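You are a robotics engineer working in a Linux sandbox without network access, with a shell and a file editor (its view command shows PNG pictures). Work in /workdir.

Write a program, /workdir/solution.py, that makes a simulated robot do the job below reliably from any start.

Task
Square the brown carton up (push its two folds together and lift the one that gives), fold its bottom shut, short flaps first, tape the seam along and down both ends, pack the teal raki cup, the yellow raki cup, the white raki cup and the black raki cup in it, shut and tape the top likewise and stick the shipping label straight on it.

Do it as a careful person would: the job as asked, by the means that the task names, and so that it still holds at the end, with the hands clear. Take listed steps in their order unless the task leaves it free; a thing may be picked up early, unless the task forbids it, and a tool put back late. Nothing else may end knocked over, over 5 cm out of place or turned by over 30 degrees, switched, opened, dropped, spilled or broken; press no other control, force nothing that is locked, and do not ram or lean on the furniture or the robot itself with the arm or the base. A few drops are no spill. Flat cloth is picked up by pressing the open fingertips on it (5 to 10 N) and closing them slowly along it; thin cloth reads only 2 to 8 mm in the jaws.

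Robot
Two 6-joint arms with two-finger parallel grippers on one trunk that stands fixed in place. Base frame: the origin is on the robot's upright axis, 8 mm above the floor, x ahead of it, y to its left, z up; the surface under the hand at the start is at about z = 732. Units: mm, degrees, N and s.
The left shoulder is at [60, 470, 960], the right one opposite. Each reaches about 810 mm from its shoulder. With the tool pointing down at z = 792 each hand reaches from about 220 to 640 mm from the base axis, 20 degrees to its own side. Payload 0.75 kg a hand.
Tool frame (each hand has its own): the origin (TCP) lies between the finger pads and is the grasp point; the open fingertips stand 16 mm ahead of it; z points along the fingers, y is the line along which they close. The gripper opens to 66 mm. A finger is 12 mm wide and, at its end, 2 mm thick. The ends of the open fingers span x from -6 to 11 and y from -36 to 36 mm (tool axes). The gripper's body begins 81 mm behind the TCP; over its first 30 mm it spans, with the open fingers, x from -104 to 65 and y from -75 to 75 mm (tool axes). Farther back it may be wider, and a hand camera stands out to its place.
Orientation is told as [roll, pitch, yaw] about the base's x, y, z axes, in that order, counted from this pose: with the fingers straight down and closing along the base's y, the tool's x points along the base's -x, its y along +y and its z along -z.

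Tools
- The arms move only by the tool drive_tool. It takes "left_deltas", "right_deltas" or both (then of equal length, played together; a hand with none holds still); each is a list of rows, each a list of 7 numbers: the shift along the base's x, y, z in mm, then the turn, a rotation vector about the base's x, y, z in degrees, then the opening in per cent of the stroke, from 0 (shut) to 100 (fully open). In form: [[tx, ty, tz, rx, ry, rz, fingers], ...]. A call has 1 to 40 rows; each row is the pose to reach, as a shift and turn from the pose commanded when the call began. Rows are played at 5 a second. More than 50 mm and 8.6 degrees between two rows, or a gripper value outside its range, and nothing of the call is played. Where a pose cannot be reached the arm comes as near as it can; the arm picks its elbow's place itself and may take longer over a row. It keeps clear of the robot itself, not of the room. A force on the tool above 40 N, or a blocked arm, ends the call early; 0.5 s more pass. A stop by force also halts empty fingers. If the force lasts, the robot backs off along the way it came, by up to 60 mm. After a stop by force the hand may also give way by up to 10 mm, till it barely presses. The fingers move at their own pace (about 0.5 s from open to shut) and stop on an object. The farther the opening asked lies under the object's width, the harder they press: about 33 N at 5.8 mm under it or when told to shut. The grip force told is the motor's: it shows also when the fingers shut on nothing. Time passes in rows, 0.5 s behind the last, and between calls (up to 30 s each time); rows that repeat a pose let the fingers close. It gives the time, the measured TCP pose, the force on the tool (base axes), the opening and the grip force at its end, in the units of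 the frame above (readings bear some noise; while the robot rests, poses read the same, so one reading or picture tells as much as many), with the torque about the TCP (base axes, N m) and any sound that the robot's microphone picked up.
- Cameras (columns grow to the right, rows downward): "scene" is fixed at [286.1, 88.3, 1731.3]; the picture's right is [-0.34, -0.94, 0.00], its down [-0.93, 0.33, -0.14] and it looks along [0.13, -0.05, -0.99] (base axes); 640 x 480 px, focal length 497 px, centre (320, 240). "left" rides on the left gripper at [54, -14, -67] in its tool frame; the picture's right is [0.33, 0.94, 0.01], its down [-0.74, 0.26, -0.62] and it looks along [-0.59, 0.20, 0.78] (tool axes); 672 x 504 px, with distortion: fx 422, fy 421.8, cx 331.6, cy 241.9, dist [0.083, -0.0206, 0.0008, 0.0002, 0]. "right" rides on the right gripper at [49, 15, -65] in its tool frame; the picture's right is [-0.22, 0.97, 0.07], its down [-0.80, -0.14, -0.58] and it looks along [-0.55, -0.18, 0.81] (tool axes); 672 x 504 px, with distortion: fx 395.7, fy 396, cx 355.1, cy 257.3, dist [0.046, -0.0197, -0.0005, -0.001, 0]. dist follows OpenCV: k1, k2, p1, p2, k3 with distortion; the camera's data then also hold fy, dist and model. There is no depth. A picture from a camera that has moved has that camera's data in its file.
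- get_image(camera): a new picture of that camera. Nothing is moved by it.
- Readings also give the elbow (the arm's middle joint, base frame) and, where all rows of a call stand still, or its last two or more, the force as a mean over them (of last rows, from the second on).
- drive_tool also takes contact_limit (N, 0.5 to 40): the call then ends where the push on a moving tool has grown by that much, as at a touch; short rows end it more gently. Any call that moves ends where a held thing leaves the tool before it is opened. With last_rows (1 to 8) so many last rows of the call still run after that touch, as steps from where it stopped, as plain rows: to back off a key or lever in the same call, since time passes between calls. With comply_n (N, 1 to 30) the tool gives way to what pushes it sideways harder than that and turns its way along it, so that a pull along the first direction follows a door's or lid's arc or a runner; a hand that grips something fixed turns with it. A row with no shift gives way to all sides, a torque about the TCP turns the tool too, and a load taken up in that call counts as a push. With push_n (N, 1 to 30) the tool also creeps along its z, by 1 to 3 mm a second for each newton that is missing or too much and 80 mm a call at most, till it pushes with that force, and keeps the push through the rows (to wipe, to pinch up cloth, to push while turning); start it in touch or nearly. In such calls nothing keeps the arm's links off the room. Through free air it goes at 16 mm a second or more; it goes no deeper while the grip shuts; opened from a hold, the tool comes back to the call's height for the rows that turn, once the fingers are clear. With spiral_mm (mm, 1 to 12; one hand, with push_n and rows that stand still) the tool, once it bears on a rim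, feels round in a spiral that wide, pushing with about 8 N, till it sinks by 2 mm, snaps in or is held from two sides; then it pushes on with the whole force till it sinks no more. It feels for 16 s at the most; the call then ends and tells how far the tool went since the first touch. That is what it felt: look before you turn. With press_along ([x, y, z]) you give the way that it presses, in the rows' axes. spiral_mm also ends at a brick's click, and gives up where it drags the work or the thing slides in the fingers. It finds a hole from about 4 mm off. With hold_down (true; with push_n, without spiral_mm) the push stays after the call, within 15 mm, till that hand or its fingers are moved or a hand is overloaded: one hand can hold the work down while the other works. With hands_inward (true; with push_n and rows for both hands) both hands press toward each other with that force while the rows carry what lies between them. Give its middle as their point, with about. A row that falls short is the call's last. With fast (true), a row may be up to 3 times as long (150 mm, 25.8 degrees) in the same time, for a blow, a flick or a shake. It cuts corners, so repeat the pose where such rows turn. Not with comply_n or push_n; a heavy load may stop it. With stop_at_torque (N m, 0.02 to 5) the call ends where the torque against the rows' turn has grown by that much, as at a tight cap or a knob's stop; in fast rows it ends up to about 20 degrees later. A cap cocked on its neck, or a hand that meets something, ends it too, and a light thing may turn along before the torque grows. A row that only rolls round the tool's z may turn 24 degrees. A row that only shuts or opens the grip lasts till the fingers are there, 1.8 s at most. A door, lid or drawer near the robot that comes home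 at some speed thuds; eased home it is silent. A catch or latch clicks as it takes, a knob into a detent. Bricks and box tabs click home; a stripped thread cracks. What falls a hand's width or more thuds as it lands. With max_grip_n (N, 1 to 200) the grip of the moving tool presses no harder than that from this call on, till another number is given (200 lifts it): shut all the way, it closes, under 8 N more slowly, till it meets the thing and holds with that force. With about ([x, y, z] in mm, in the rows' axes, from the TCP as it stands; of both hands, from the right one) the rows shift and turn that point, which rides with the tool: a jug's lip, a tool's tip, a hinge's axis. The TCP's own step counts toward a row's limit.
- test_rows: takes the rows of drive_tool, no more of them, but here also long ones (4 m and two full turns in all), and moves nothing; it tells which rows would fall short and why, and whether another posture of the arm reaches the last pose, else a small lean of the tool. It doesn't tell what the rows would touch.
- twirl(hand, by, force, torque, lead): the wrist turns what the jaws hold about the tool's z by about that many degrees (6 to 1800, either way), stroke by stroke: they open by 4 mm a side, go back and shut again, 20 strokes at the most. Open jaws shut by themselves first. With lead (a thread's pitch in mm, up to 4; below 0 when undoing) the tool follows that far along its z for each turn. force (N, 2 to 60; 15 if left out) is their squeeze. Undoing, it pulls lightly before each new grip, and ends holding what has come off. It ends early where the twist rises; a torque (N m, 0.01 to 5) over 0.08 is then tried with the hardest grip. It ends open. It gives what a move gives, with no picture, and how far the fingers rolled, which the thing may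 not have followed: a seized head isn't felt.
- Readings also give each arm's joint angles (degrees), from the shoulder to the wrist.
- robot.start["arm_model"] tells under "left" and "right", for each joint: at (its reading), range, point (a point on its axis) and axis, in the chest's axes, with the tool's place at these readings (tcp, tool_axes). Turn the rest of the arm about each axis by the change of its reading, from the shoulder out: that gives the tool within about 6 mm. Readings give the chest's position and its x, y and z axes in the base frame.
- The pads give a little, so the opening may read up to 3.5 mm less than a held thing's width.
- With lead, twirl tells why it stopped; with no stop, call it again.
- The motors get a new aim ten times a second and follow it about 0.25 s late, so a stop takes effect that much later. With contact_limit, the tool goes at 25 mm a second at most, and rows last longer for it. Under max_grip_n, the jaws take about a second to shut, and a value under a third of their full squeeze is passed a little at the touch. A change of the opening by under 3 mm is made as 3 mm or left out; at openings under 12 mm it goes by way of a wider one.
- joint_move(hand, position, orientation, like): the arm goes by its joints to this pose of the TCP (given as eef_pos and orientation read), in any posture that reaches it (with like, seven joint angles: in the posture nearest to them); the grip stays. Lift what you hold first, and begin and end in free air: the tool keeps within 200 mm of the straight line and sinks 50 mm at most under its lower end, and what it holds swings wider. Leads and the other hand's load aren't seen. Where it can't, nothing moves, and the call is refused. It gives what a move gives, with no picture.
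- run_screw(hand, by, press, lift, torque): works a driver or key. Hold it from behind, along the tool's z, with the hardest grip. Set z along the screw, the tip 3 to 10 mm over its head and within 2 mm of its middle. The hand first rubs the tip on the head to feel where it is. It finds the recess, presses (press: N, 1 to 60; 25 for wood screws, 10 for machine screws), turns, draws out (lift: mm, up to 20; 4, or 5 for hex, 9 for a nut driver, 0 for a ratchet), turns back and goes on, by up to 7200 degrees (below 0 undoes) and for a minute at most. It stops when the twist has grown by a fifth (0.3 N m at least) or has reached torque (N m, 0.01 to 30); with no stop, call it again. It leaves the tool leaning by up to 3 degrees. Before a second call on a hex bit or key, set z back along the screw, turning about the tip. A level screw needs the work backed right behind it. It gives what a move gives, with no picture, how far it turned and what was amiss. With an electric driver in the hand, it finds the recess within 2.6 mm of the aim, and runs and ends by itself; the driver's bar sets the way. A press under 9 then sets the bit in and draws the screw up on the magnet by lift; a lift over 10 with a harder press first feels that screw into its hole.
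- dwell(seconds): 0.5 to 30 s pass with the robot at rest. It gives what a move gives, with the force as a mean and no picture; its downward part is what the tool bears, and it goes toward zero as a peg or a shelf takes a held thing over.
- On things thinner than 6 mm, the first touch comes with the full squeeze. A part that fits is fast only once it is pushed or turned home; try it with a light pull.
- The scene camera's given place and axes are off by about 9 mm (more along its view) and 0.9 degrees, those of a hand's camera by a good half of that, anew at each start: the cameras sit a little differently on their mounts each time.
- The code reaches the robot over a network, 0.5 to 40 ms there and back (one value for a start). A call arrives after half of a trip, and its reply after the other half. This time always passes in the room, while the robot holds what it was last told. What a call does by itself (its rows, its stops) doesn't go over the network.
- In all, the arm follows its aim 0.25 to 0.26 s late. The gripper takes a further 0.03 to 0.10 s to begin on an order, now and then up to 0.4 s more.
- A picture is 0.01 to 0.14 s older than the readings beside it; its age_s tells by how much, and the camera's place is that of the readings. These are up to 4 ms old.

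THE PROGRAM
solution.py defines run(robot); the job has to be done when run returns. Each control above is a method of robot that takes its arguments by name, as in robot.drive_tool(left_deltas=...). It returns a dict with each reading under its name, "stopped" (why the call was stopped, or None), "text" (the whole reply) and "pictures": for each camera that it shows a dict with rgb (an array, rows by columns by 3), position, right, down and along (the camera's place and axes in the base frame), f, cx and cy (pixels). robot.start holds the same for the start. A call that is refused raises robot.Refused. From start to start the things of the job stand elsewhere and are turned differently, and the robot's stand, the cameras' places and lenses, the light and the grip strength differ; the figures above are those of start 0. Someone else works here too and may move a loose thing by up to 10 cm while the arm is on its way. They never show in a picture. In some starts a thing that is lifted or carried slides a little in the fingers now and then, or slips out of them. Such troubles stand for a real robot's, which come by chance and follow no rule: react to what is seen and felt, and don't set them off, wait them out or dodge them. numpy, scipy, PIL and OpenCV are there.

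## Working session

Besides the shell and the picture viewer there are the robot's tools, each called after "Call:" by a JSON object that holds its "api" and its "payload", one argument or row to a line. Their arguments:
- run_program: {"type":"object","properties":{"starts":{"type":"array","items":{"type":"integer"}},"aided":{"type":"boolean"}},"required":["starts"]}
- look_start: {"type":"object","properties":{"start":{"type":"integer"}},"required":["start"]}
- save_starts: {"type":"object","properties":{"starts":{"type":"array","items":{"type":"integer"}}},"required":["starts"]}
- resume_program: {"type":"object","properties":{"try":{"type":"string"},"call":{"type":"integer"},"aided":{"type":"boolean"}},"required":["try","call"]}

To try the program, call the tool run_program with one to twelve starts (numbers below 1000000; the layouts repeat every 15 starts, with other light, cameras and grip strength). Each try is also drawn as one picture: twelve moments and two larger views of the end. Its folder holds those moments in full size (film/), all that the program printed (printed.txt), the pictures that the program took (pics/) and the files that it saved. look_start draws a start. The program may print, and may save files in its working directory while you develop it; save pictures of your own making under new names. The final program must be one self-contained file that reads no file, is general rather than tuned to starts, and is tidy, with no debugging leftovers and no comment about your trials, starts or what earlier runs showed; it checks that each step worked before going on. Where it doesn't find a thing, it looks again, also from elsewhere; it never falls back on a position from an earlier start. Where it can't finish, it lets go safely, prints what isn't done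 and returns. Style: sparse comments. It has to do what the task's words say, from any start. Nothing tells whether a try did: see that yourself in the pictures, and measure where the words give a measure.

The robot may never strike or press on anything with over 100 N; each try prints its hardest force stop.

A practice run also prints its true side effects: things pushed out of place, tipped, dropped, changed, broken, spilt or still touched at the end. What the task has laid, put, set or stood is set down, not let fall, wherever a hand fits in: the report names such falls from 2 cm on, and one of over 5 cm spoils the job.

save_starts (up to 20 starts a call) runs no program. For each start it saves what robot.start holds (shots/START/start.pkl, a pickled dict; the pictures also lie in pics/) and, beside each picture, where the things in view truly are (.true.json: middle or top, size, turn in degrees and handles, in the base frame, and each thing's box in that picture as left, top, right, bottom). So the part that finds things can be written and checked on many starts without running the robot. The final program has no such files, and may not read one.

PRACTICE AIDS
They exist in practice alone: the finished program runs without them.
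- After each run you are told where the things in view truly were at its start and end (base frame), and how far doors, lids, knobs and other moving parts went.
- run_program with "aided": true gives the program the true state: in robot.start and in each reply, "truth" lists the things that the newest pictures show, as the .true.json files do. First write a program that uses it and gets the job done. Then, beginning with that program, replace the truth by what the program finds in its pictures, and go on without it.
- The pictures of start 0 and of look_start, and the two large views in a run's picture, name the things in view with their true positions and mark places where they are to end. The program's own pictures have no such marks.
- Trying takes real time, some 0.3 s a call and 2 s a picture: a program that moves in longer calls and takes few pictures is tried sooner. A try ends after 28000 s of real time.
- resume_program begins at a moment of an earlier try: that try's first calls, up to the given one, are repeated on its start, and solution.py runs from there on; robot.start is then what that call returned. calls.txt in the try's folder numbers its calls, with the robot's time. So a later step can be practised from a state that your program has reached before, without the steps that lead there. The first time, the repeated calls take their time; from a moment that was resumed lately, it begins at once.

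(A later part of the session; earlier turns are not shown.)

```bash
cd /workdir && wc -l src/*.py && ls
```

```text
   151 src/10_geometry.py
   151 src/20_arm.py
   239 src/25_motion.py
    60 src/30_camera.py
    88 src/35_calibration.py
    57 src/40_carton.py
    97 src/45_vision.py
   254 src/50_things.py
   124 src/60_holds.py
   213 src/70_bench.py
   763 src/80_job.py
    24 src/90_run.py
  2221 total
dev
exp
finals
old
p
pics
runs
shots
solution.py
src
start0
view
```

```bash
cd /workdir && cat src/80_job.py | sed -n 1,520p
```

```text
# ----------------------------------------------------------------- the job

# Where on the table both arms can do each kind of work (x, y, heading); taping: the bottom, the top.
FOLDING, PACKING, TAPING = (385, 70, -100), (350, -5, -105), ((392, 78, -135), (419, 77, -133))
LYING = (420, 70, -112)
QUARTERS = ((-1, 1), (1, 1), (-1, -1), (1, -1))
FLAT_EDGE = rectangle(-95, -117, 235, 117, 6)[::4]
ON_CARTON = ("carton", "table", "arm")


def raising(lying, spot, slant):
    """The poses of a hand that comes to the lying carton's flap (three), bends it up and stands the carton on the spot."""
    start, angles = place(*origin(lying.pose)[:2], spot[2, 3], heading(lying.pose)), np.linspace(90, 0, 7)
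    way = tipping(start, spot, angles, lying.foot, np.interp(angles, [0, 20, 45, 80], [20, 25, 15, 0]))
    way = lip_pinch(lying.but(pose=way), slant, np.minimum(55 - angles, 0))
    return np.r_[shift(0, 0, vec(25, -7, 3)) @ lip_pinch(lying, slant, 0, 35, vec(60, 45, 0)),
                 way, shift(0, 0, -16) @ way[-1:]]


def down_to(spots, tilt=0):
    """The ways of a cup down to spots on the table."""
    return [shift(0, 0, vec(56, 13, 2)) @ tumbled(*spot, yaw, tilt) for spot in spots for yaw in range(0, 360, 30)]


def cup_holds(cup, grip):
    """The ways of a hand down to that grip, in the cup's frame; a standing cup can be taken from any side."""
    up = cup[2, :3]
    return {yaw: shift(np.outer([60, 0], up)) @ turn(2, yaw) @ grip for yaw in range(0, 360, 20 if abs(up[2]) > 0.5 else 360)}


def sliding(carton, goal, side, slant):
    """The poses of a hand that comes to the standing carton's flap (three) and slides the carton to the goal."""
    way = lip_pinch(carton.but(pose=between(carton.pose, goal, 6)), slant, carton.folds[side], side=side)
    return np.r_[lip_pinch(carton, slant, carton.folds[side], 0, vec(70, 45, 0), side), way]


class Job(Bench):
    def attempt(self, step, *details):
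        """Does a step; after a mishap it lets go, looks how things are now and takes the step up from there."""
        for tries in range(6):
            try:
                if tries and self.carton:
                    self.take_stock()
                return step(*details)
            except (Failed, self.robot.Refused) as failure:
                retried(self, failure)  # DEV
                self.let_go()
                if tries == 5:
                    raise

    def let_go(self):
        """Puts down what the hands still hold and takes them clear."""
        for arm in self.arms:
            if arm.held and arm.held != "label" and arm.width < 1.5:
                self.lost.append(arm.held)
                self.things[arm.held] = shift(*origin(arm.pose)[:2], self.table)
                arm.hold(None)
            with suppress(Failed, self.robot.Refused):
                self.back_off(arm)
        for arm in self.arms[::-1]:
            with suppress(Failed, self.robot.Refused):
                if arm.held == "gun":
                    self.lay_gun(self.things["gun"])
                elif arm.held in CUPS:
                    self.set_cup(arm, self.cup_way(arm, down_to(self.free_spots(arm.held, arm), tilt_of(self.things[arm.held]))))
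                if not arm.held:
                    self.rest(arm)

    def take_stock(self):
        self.see_carton()
        while self.lost:
            name = self.lost[-1]
            over_carton = self.carton.sealed and norm((self.things[name] - self.carton.pose)[:2, 3]) < 180
            if not (name in CUPS and over_carton and self.spot_packed(name)):
                self.seek(name)
            self.lost.pop()

    def station(self, spot):
        return place(spot[0], spot[1], self.table, spot[2])

    def stations(self):
        return [box(self.station(PACKING), [-115, -95, 0], [115, 95, 100]),
                *[box(self.station(spot), [-210, -110, 0], [130, 130, 100]) for spot in (FOLDING, *TAPING)]]

    def flat_at(self, spots):
        return place(spots[..., 0], spots[..., 1], self.table, spots[..., 2])

    def flat_spot(self):
        return np.r_[origin(self.carton.base)[:2], wrap(heading(self.carton.base) + 110) - 110]

    def slid(self, base, shear):
        """While it opens, the carton is pushed on to where the right hand can reach over it."""
        excess = np.clip(norm((origin(base) - self.right.shoulder)[:2]) - 680, 0, 150)
        return base @ shift(np.interp(shear, [26, 72], [0, excess]), 0, 0)

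    def squaring(self, base, shear=FLAT):
        """The outermost poses of the left and of the right hand while they open the carton."""
        half, end = self.slid(base, 42), self.slid(base, 90)
        return ([left_fold(base, 12, 70), left_fold(base, 12), left_fold(end), left_fold(end, 20, 25)],
                [right_fold(base, shear, gap=15, up=70), right_fold(base, shear, gap=15), right_fold(half, 42, 30),
                 right_fold(end, 90, 35, 10), right_fold(end, 145, 42, 10)])

    def squaring_ease(self, spot):
        """How easily the flat carton can be opened and stood up from there."""
        base, loose = self.flat_at(spot), ON_CARTON + CUPS + ("gun",)
        swept = [corners(Carton.lying(self.slid(base, shear), shear).panels()) for shear in (18, 50, 72)]
        ease = gap_to(self.obstacles(loose), np.r_[at(base, FLAT_EDGE), np.reshape(swept, (-1, 3))]).min() - 5
        works = list(zip(self.arms, self.squaring(base), (0, STROKE)))
        works += [(self.left, raising(Carton.lying(self.slid(base, 90), 90), self.station(FOLDING), 35), 30)]
        for arm, poses, opening in works:
            if ease > 0:
                ease = min(ease, self.rate(arm, poses, opening, loose)[0])
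        return min(ease, 10)

    def squaring_spot(self):
        here = self.flat_spot()
        spots = grid(np.arange(380, 481, 15), np.arange(80, 341, 20), np.arange(-130, -87, 6)).reshape(-1, 3)
        rated = []
        for spot in np.vstack([here, spots]):
            cramped = gap_to(self.room["gun"], at(self.flat_at(spot), rectangle(-260, -65, -95, 65, 30))).min() < 0
            effort = norm((spot - here) * [1, 1, 2])
            rated.append((self.squaring_ease(spot) - 3 * cramped - 3 * (effort > 0) - effort / 100, spot))
        self.robot.log('squaring', here, rated[0][0], max(rated, key=lambda r: r[0]))  # DEV
        return max(rated, key=lambda r: r[0])[1]

    def flat_way(self, goal, ignore):
        """Spots by which the flat carton gets to the goal."""
        here = self.flat_spot()
        detours = here + (goal - here) * self.random.uniform(0, 1, (400, 3)) + self.random.normal(0, [45, 45, 0], (400, 3))
        boxes = self.obstacles(ON_CARTON + ignore)
        for wanted in (25, 15, 5):
            nodes = route(here, goal, detours, vec(1, 1, 2.5),
                          lambda spots: gap_to(boxes, at(self.flat_at(spots), FLAT_EDGE)).min(-1), wanted)
            if nodes is not None:
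                return np.vstack([here] + [np.linspace(a, b, int(norm((b - a) * [1, 1, 2.5]) / 15) + 2)[1:]
                                           for a, b in zip(nodes, nodes[1:])])
        raise Failed("the flat carton is hemmed in")

    def make_room(self):
        goal = self.squaring_spot()
        way = self.flat_at(self.flat_way(goal, CUPS + ("gun",)))
        busy = [box(base, [-105, -127, 0], [245, 127, 100]) for base in way]
        busy += [box(way[-1], [-250, -60, 0], [340, 60, 100]), *self.stations()]
        for name in sorted(CUPS, key=lambda name: self.things[name][1, 3]):
            cup = self.things[name]
            if tilt_of(cup) or gap_to(busy, origin(cup)) < CUP_RADIUS or not self.packable(cup, CUPS):
                self.park_cup(name, busy)
        self.park_gun(busy)
        self.drag(goal)

    # The cups

    def packable(self, foot, ignore):
        holds = foot @ turn(2, np.arange(0, 360, 60))[:, None] @ shift(0, 0, vec(0, 90)) @ cup_pinch(1, 15)
        return any(self.rate(arm, poses, 30, ON_CARTON + ignore, (0,))[0] > 12 for poses in holds for arm in self.arms)

    def free_spots(self, name, arm, busy=(), count=2):
        """Spots near a cup where it is out of the way and can be taken again."""
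        spots = level(self.table, (430, 80), (170, 540), 20).reshape(-1, 3)
        spots = spots[norm((spots - arm.shoulder)[:, :2]) < 600]
        worth = self.spare(spots + 25 * Z, busy, (name,)).clip(None, 60) - 0.08 * norm(spots - origin(self.things[name]))
        chosen = []
        for spot in spots[np.argsort(-worth)]:
            if all(norm(spot - other) > 15 * count for other in chosen) and self.packable(shift(spot), (name,)):
                chosen.append(spot)
                if len(chosen) == count:
                    break
        return chosen

    def park_cup(self, name, busy):
        self.right_cup(name)
        arm = self.nearest_arm(origin(self.things[name]))
        ways = down_to(self.free_spots(name, arm, busy))
        self.take_cup(name, [(arm, cup_pinch(1, tilt), ways) for tilt in (15, 25, 35)])
        self.set_cup(arm, self.cup_way(arm, ways))

    def right_cup(self, name):
        """Stands a fallen cup up, by a quarter turn at a time; one that points the wrong way is laid anew first."""
        for _ in range(6):
            if not tilt_of(self.things[name]):
                return
            arms = sorted(self.arms, key=lambda arm: arm is not self.nearest_arm(origin(self.things[name])))
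            plans = []
            for plan in itertools.chain(*[self.turnings(name, arm) for arm in arms]):
                plans.append(plan)
                if self.cup_ease(name, *plan) > 3:
                    break
            arm, ways = self.take_cup(name, plans, STROKE)
            self.set_cup(arm, self.cup_way(arm, ways))
            self.seek(name)
        raise Failed(f"the {name} cup does not stand up")

    def turnings(self, name, arm):
        """Plans for take_cup that bring a fallen cup nearer to standing, the best first."""
        spots, lies = self.free_spots(name, arm, count=5), tilt_of(self.things[name]) == 90
        if lies:
            yield from [(arm, grip, down_to(spots)) for grip in CUP_RIGHTING]
        ways = [way for way in down_to(spots, 90)
                if any(self.rate(arm, way @ grip, STROKE, (name, "arm"), (0,))[0] > 6 for grip in CUP_RIGHTING)]
        for spin, slant, roll in itertools.product((0, 22, -22), (90, 110, 70, 125, 55, 135) if lies else (135,), (0, 180)):
            yield arm, cup_clasp(slant, roll, spin), ways

    def cup_ease(self, name, arm, grip, ways, opening=STROKE):
        picks = [self.things[name] @ poses for poses in cup_holds(self.things[name], grip).values()]
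        ease = 8
        for choices in (picks, [way @ grip for way in ways]):
            if ease > -2:
                ease = min(ease, max([self.rate(arm, poses, opening, (name, "arm"), (0,))[0] for poses in choices], default=-99))
        return ease

    def take_cup(self, name, plans, opening=30):
        """Lifts a cup by the easiest of the plans (arm, grip, ways down to its new place); returns its arm and ways."""
        arm, grip, ways = max(plans, key=lambda plan: self.cup_ease(name, *plan, opening))
        self.rest(self.other(arm))
        yaw = self.approach(name, arm, cup_holds(self.things[name], grip), opening)
        pose = self.things[name] @ turn(2, yaw) @ grip
        self.move(arm.to([shift(0, 0, 30) @ pose, pose]), step=6)
        self.grasp(arm, name + " cup", opening - 28, opening - 10, 22)
        arm.hold(name, grip, CUP_SHAPE)
        del self.room[name]
        self.move(arm.to(shift(0, 0, 40) @ pose), step=8)
        return arm, ways

    def cup_way(self, arm, ways):
        return ways[self.reach(arm, {k: way @ arm.grip for k, way in enumerate(ways)}, 0, ("table", "carton"), (0,), 4)]

    def set_cup(self, arm, way):
        name, poses = arm.held, way @ arm.grip
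        self.move(arm.to(poses[1:-1]), step=10)
        self.move(arm.to(poses[-1]), step=3)
        if arm.width < 1.5:
            raise Failed(f"the {name} cup has slipped")
        arm.hold(None)
        self.put(name, way[-1] if tilt_of(way[-1]) else shift(origin(way[-1])))
        self.open(arm, min(arm.width + 18, STROKE))
        self.move(arm.to(poses[-2::-1]), step=10)

    def berth(self, u, w):
        """The roomiest place for a cup in one quarter of the carton."""
        places = grid(u * np.arange(22, 41, 3), w * np.arange(21, 37, 3)).reshape(-1, 2)
        return max(places, key=lambda place: min(self.elbow_room(place), 58) - 0.1 * norm(place - [34 * u, 30 * w]))

    def pack(self, name):
        self.set_up(PACKING)
        if name in self.berths:
            return
        self.right_cup(name)
        berth = max((self.berth(*quarter) for quarter in QUARTERS), key=lambda berth: min(self.elbow_room(berth), 55))
        grip = cup_pinch(np.sign(berth.prod()), 15)
        arm, _ = self.take_cup(name, [(arm, grip, down_into(self.carton, berth)) for arm in self.arms[::-1]])
        self.set_cup(arm, self.close_in(lambda carton: self.cup_way(arm, down_into(carton, berth)), [arm]))
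        seen = self.spot(name, [self.picture(arm)], level(self.table + 2 * CARD, origin(self.things[name])[:2], (60, 60)), 15)
        del self.room[name]
        self.robot.log('packed', berth, cuplog(self, name, self.carton.pose))  # DEV
        if seen:
            self.berths[name] = at(inv(self.carton.pose), origin(self.things[name]))
        elif not self.spot_packed(name):
            self.lost.append(name)
            raise Failed(f"the {name} cup is not in the carton")

    # The tape gun

    def gun_ease(self, pose):
        return self.rate(self.left, pose @ GUN_HOLDS[TAPING_PITCH], 50, ("gun", "arm"), (0,))[0]

    def park_gun(self, busy):
        """Sees to it that the gun lies out of the way, and so that it can be taken for taping."""
        here = self.things["gun"]
        if (gap_to(busy, at(here, GUN_SHAPE[:, :3])) > GUN_SHAPE[:, 3]).all() and self.gun_ease(here) > 2:
            return
        spots = grid(np.arange(280, 461, 20), np.arange(300, 641, 20), [self.table + GUN_LIES], np.arange(-30, 61, 10))
        poses = place(*spots.reshape(-1, 4).T)
        spare = (self.spare(at(poses, GUN_SHAPE[3:, :3]), busy, ("gun",)) - GUN_SHAPE[3:, 3]).min(1)
        spare = np.minimum(spare, gap_to(busy, at(poses, [-50, 0, 0])) - 18)
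        worth = spare.clip(None, 20) - 0.05 * np.array([distance(pose, here) for pose in poses])
        for pose in poses[np.argsort(-worth)]:
            if self.gun_ease(pose) > 9:
                self.take_gun()
                return self.lay_gun(pose)
        raise Failed("there is no room for the tape gun")

    def take_gun(self, pitches=tuple(GUN_HOLDS)):
        arm = self.left
        pitch = self.approach("gun", arm, {pitch: GUN_HOLDS[pitch] for pitch in pitches}, 50)
        grip = self.things["gun"] @ GUN_HOLDS[pitch][1]
        self.move(arm.to([shift(0, 0, 45) @ grip, grip]), step=8)
        self.grasp(arm, "tape gun", 17, 26)
        del self.room["gun"]
        self.carry_gun(gun_grip(45, 0, 40))
        self.move(arm.to(shift(0, 0, 2 * pitch + 10) @ grip), step=6)

    def carry_gun(self, grip):
        self.left.hold("gun", grip, GUN_SHAPE, 4, GUN_MIDDLE)

    def lay_gun(self, pose):
        arm = self.left
        ways = [shift(0, 0, vec(2 * (pitch - TAPING_PITCH), 1)) @ pose @ hold for pitch, hold in GUN_HOLDS.items()]
        touching = ("table", "carton", "leaflet")
        way = max(ways, key=lambda way: min(self.rate(arm, way, 0, touching, (0,))[0], 5))
        self.reach(arm, way, 0, touching, (0,), 4)
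        for height in (20, 14, 8, 4, 0):
            self.move(arm.to(shift(0, 0, height) @ way[1]), step=4)
            if (arm.pose - arm.target)[2, 3] > 4:
                break
        self.robot.log('laid', height, arm.force)  # DEV
        arm.hold(None)
        self.put("gun", pose)
        self.open(arm, 50)
        self.move(arm.to(way[0]), step=10)

    def return_gun(self):
        free = (gap_to(self.room["carton"], at(self.gun_home, GUN_SHAPE[:, :3])) > GUN_SHAPE[:, 3]).all()
        self.seek("gun")
        if free and distance(self.things["gun"], self.gun_home) > 30:
            self.take_gun()
            self.lay_gun(self.gun_home)

    # The carton

    def drag(self, goal):
        """Slides the flat carton to the goal under two fingertips."""
        dots = grid([-60, 0, 70, 140, 200], [-80, 0, 80], [9]).reshape(-1, 3)
        apart, lopsided = norm(dots[:, None] - dots), norm((dots[:, None] + dots) / 2 - dots.mean(0))
        for _ in range(8):
            if norm((self.flat_spot() - goal) * [1, 1, 2.5]) < (20 if self.squaring_ease(self.flat_spot()) > 2 else 4):
                return
            way = self.flat_at(self.flat_way(goal, ()))
            poses = {arm: dab(arm, np.swapaxes(at(way, dots), 0, 1)) for arm in self.arms}
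            free, shapes = (apart > 150)[..., None], []
            for arm, axis in zip(self.arms, (1, 0)):
                q = np.expand_dims(arm.ik(poses[arm], 1), axis)
                free = free & (arm.margin(q) > 4) & (self.clearance(arm, q, 0, ON_CARTON) > 8)
                shapes.append(arm.shape(q, 0))
            count = np.cumprod(free & (shape_gap(*shapes) > 20), 2).sum(2)
            pair = np.unravel_index((count + apart / 200 - lopsided / 40).argmax(), count.shape)
            self.robot.log('drag', self.flat_spot(), goal, dots[list(pair)].ravel(), count[pair], len(way))  # DEV
            if count[pair] < 2:
                break
            slides = {arm: poses[arm][k, :count[pair]] for arm, k in zip(self.arms, pair)}
            for arm, slide in slides.items():
                self.reach(arm, np.r_[shift(0, 0, 45) @ slide[:1], slide], 0, ON_CARTON)
            self.move(*[arm.to(shift(0, 0, 12) @ slide[0]) for arm, slide in slides.items()], step=10)
            self.move(*[arm.to(slide[0], push=-5 * Z) for arm, slide in slides.items()], step=3)
            self.move(*[arm.to(slide[1:], push=2 * unit(np.diff(at(slide, TIP), axis=0)) - 5 * Z)
                        for arm, slide in slides.items()], step=8)
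            rep(self, 'dragged')  # DEV
            self.move(*[arm.to([arm.target, shift(0, 0, 45) @ arm.target]) for arm in self.arms], step=10)
            self.put_carton(Carton.lying(way[count[pair] - 1], FLAT))
            self.see_carton()
        raise Failed("the flat carton does not go where it can be opened")

    def fingertips(self):
        """Where each hand's lower fingertip is."""
        return [min(at(arm.pose, TIP + np.outer([-1, 1], Y) * arm.width / 2), key=lambda tip: tip[2])
                for arm in self.arms]

    def squeeze(self, base, shear, force, up):
        """Pushes the folds together, the right one as high as it is at that shear. Tells how far apart they are."""
        push = force * along(base, [cos(0.42 * shear), 0, sin(0.42 * shear)])
        base = self.slid(base, shear)
        self.move(self.left.to(left_fold(base), push=push * [1, 1, 0] - 2 * Z * (shear < 30)),
                  self.right.to(right_fold(base, shear, np.interp(shear, [26, 56], [20, 35]), up=up), push=-push), step=3)
        return norm(np.subtract(*self.fingertips()))

    def crack(self, base, height):
        """Opens the flat carton a little. Returns the right hand's offset in height, or None if it does not give.

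        It gives only to fingertips right on the lines of its folds, so their heights are taken from the table.
        """
        left, right = self.arms
        self.move(left.to(left_fold(base, 18, 15)), right.to(right_fold(base, 0, up=12)), step=8)
        self.move(left.to(left_fold(base, 18, -2), push=-2 * Z), right.to(right_fold(base, 0, up=-7), push=-2 * Z), step=2)
        wanted = self.fingertips()[1][2] + height
        up, miss = wanted - base[2, 3] - 12, 0
        for _ in range(6):
            up += 0.85 * miss
            self.move(right.to(right_fold(base, FLAT, up=up)), step=2)
            miss = wanted - self.fingertips()[1][2]
            if miss < 0.4:
                break
        self.move(left.to(left_fold(base, up=-1), push=3 * base[:3, 0] - 2 * Z), step=2)
        flat = self.squeeze(base, FLAT, 5, up)
        if abs(flat - LENGTH - WIDTH) > 7:
            raise Failed("the fingertips missed the carton's folds")
        hardest = min(13, left.strength(base[:3, 0]), right.strength(base[:3, 0]))
        for shear, force in ((7, 8), (11, hardest - 1), (15, hardest), (20, 9), (26, 8)):
            span = self.squeeze(base, shear, force, up)
        self.robot.log('crack', np.r_[wanted - base[2, 3], miss, hardest, flat, flat - span], self.robot.box()[1])  # DEV
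        if span < flat - 3.5:
            return up
        self.squeeze(base, 10, 6, up)
        for force in (4, 0):
            self.squeeze(base @ shift(-9, 0, 0), 4, force, up)
        self.move(left.to(left_fold(base, 18, 2)), right.to(right_fold(base, 4, up=up)), step=3)
        return None

    def square(self):
        def plan(carton):
            for arm, poses, opening in zip(self.arms, self.squaring(carton.base, carton.shear), (0, STROKE)):
                self.reach(arm, poses, opening, ON_CARTON)

        left, right = self.arms
        if self.carton.shear == FLAT:
            self.make_room()
        self.close_in(plan, self.arms)
        base, high = self.carton.base @ shift(9, 0, 0), -3
        if self.carton.shear == FLAT:
            tries = (self.crack(base, height) for height in (7.9, 8.7, 7.1))
            high = next((high for high in tries if high is not None), None)
        if high is None:
            raise Failed("the flat carton does not give")
        self.guesses += [Carton.lying(self.slid(base, 60), shear) for shear in (25, 50, 80)]
        for shear, force in ((32, 7), (42, 5.5), (56, 4), (72, 3.5)):
            self.squeeze(base, max(shear, self.carton.shear), force if shear > self.carton.shear + 25 else 2, high)
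        base = self.slid(base, 90)
        for shear in (80, 88, 95):
            self.move(left.to(left_fold(base, up=shear - 73), push=2 * base[:3, 0]),
                      right.to(right_fold(base, shear, 35, 10, up=high), push=along(base, [-3, 0, -6])), step=5)
        self.move(left.to([left_fold(base, 25, 25), left_fold(base, 170, 170)]), step=12)
        arc = [right_fold(base, shear, 42, 10, up=high) for shear in np.linspace(95, 141, 6)]
        for _ in range(5):
            self.move(right.to(arc[1:], push=along(base, [-1, 0, -6])), step=7)
            self.move(right.to(arc[-2::-1], push=-4 * Z), step=7)
        self.move(right.to([right_fold(base, shear, 38, 10, up=high + up) for shear, up in ((90, 2), (84, 2), (82, 40))]), step=4)
        self.put_carton(Carton.lying(base, 89), *self.guesses)
        self.see_carton()

    def lead(self, ways, spot):
        """Takes the carton to the spot by an open long flap, along the easiest of ways(carton)."""
        def plan(carton):
            options = ways(carton)
            return options[self.reach(arm, options, 38, ("carton", "arm"))]

        arm = self.left
        self.rest(self.right)
        way = self.close_in(plan, [arm])
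        self.move(arm.to(way[1:3]), step=7)
        self.grasp(arm, "carton's flap", 1.2, 22)
        self.put_carton(self.standing(spot), self.carton)
        self.move(arm.to(way[3:-1]), step=7)
        self.move(arm.to(way[-1]), step=3)
        rep(self, 'down', arm)  # DEV
        self.open(arm, 24)
        self.move(arm.to(way[-1] @ shift(0, 0, -60)), step=10)
        self.see_carton()

    def standing(self, spot):
        return self.carton.but(pose=self.station(spot) @ shift(0, 0, self.carton.foot))

    def set_up(self, spot):
        """Has the carton stand square on the spot with its mouth up, however it is now."""
        for _ in range(6):
            mouth, goal = self.carton.pose[2, 2], self.standing(spot).pose
            if mouth < -0.5:
                self.lay_down()
            elif mouth < 0.5 and self.carton.shear < 75:
                self.square()
            elif mouth < 0.5:
                self.lead(lambda carton: {a: raising(carton, self.station(spot), a) for a in (30, 40, 15, 0)}, spot)
            elif distance(self.carton.pose, goal) > 40:
                holds = list(itertools.product((BACK, FRONT), (30, 15, 45, 58)))
                self.lead(lambda carton: {hold: sliding(carton, goal, *hold) for hold in holds}, spot)
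            else:
                return
        raise Failed("the carton does not stand where it should")

    def lay_down(self):
        """Tips the carton from its open flaps on to its side, between both hands."""
        def plan(carton):
            here = place(*origin(carton.pose)[:2], self.table, heading(carton.pose))
            way = tipping(here, self.station(LYING), np.linspace(180, 90, 7), carton.foot, 0)
            way = carton.but(pose=np.r_[way[[0, 0, 0]], shift(0, 0, 15) @ way, way[[-1, -1]]])
            gaps = np.r_[25, 8, np.zeros(9), 20]
            holds = {left: {around: clasp(way, around, gaps) for around in (10, -10, 30, 50, 70)},
                     right: {a: pivot(way, *a, gaps) for a in itertools.product((45, 35), (30, 40, 50))}}
            return way, {arm: options[self.reach(arm, options, 50 * (arm is left), ("carton", "arm"))]
                         for arm, options in holds.items()}

        left, right = self.arms
        way, ways = self.close_in(plan, self.arms)
        self.put_carton(way.but(pose=way.pose[-1]), self.carton)
        self.move(*[arm.to(ways[arm][1:3]) for arm in self.arms], step=5)
        self.move(*[arm.to(ways[arm][2:-1], push=-6 * arm.sign * way.pose[2:-1, :3, 0]) for arm in self.arms], step=6)
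        self.move(*[arm.to(ways[arm][-2:]) for arm in self.arms], step=5)
        self.see_carton()

    def turn_over(self):
        if not self.carton.sealed:
            STATE['top'] = True  # DEV
            self.put_carton(Carton(self.carton.pose @ turn(0, 180), 90, sealed=True))
        self.set_up(PACKING)

    def shut(self):
        if self.carton.folds[FRONT] < 30:
            self.set_up(FOLDING)
            self.crease_short_flaps()
            self.hold_short_flaps()
        if self.carton.folds[BACK] < 30:
            self.fold_long_flaps()
        if self.carton.folds[BACK] < 30:
            raise Failed("the flaps do not stay folded")

    def crease_short_flaps(self):
        def plan(carton):
            for arm, side in hands:
                poses = [shift(0, 0, 60) @ short_push(carton, side, 0, 10)]
                self.reach(arm, poses + [short_push(carton, side, fold) for fold in (0, 45, 102)], 22, ("carton", "arm"), (0,))

        def bend(folds, force=0, gap=0):
            shapes = [(carton.but(shear=np.interp(fold, [10, 35], [carton.shear, 90])), fold) for fold in folds]
            self.move(*[arm.to([short_push(shape, side, fold, gap) for shape, fold in shapes],
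                               push=[-force * min(1, fold / 40) * shape.flap(side, fold)[:3, 2] for shape, fold in shapes])
                        for arm, side in hands], step=5)

        hands = list(zip(self.arms, (LEFT, RIGHT)))
        self.close_in(plan, self.arms)
        carton = self.carton
        self.put_carton(carton.but(shear=89, folds=CREASED), carton)
        bend([0], gap=7)
        for folds in ([0, 15, 30, 45, 60, 75, 90, 102], [80, 102]):
```

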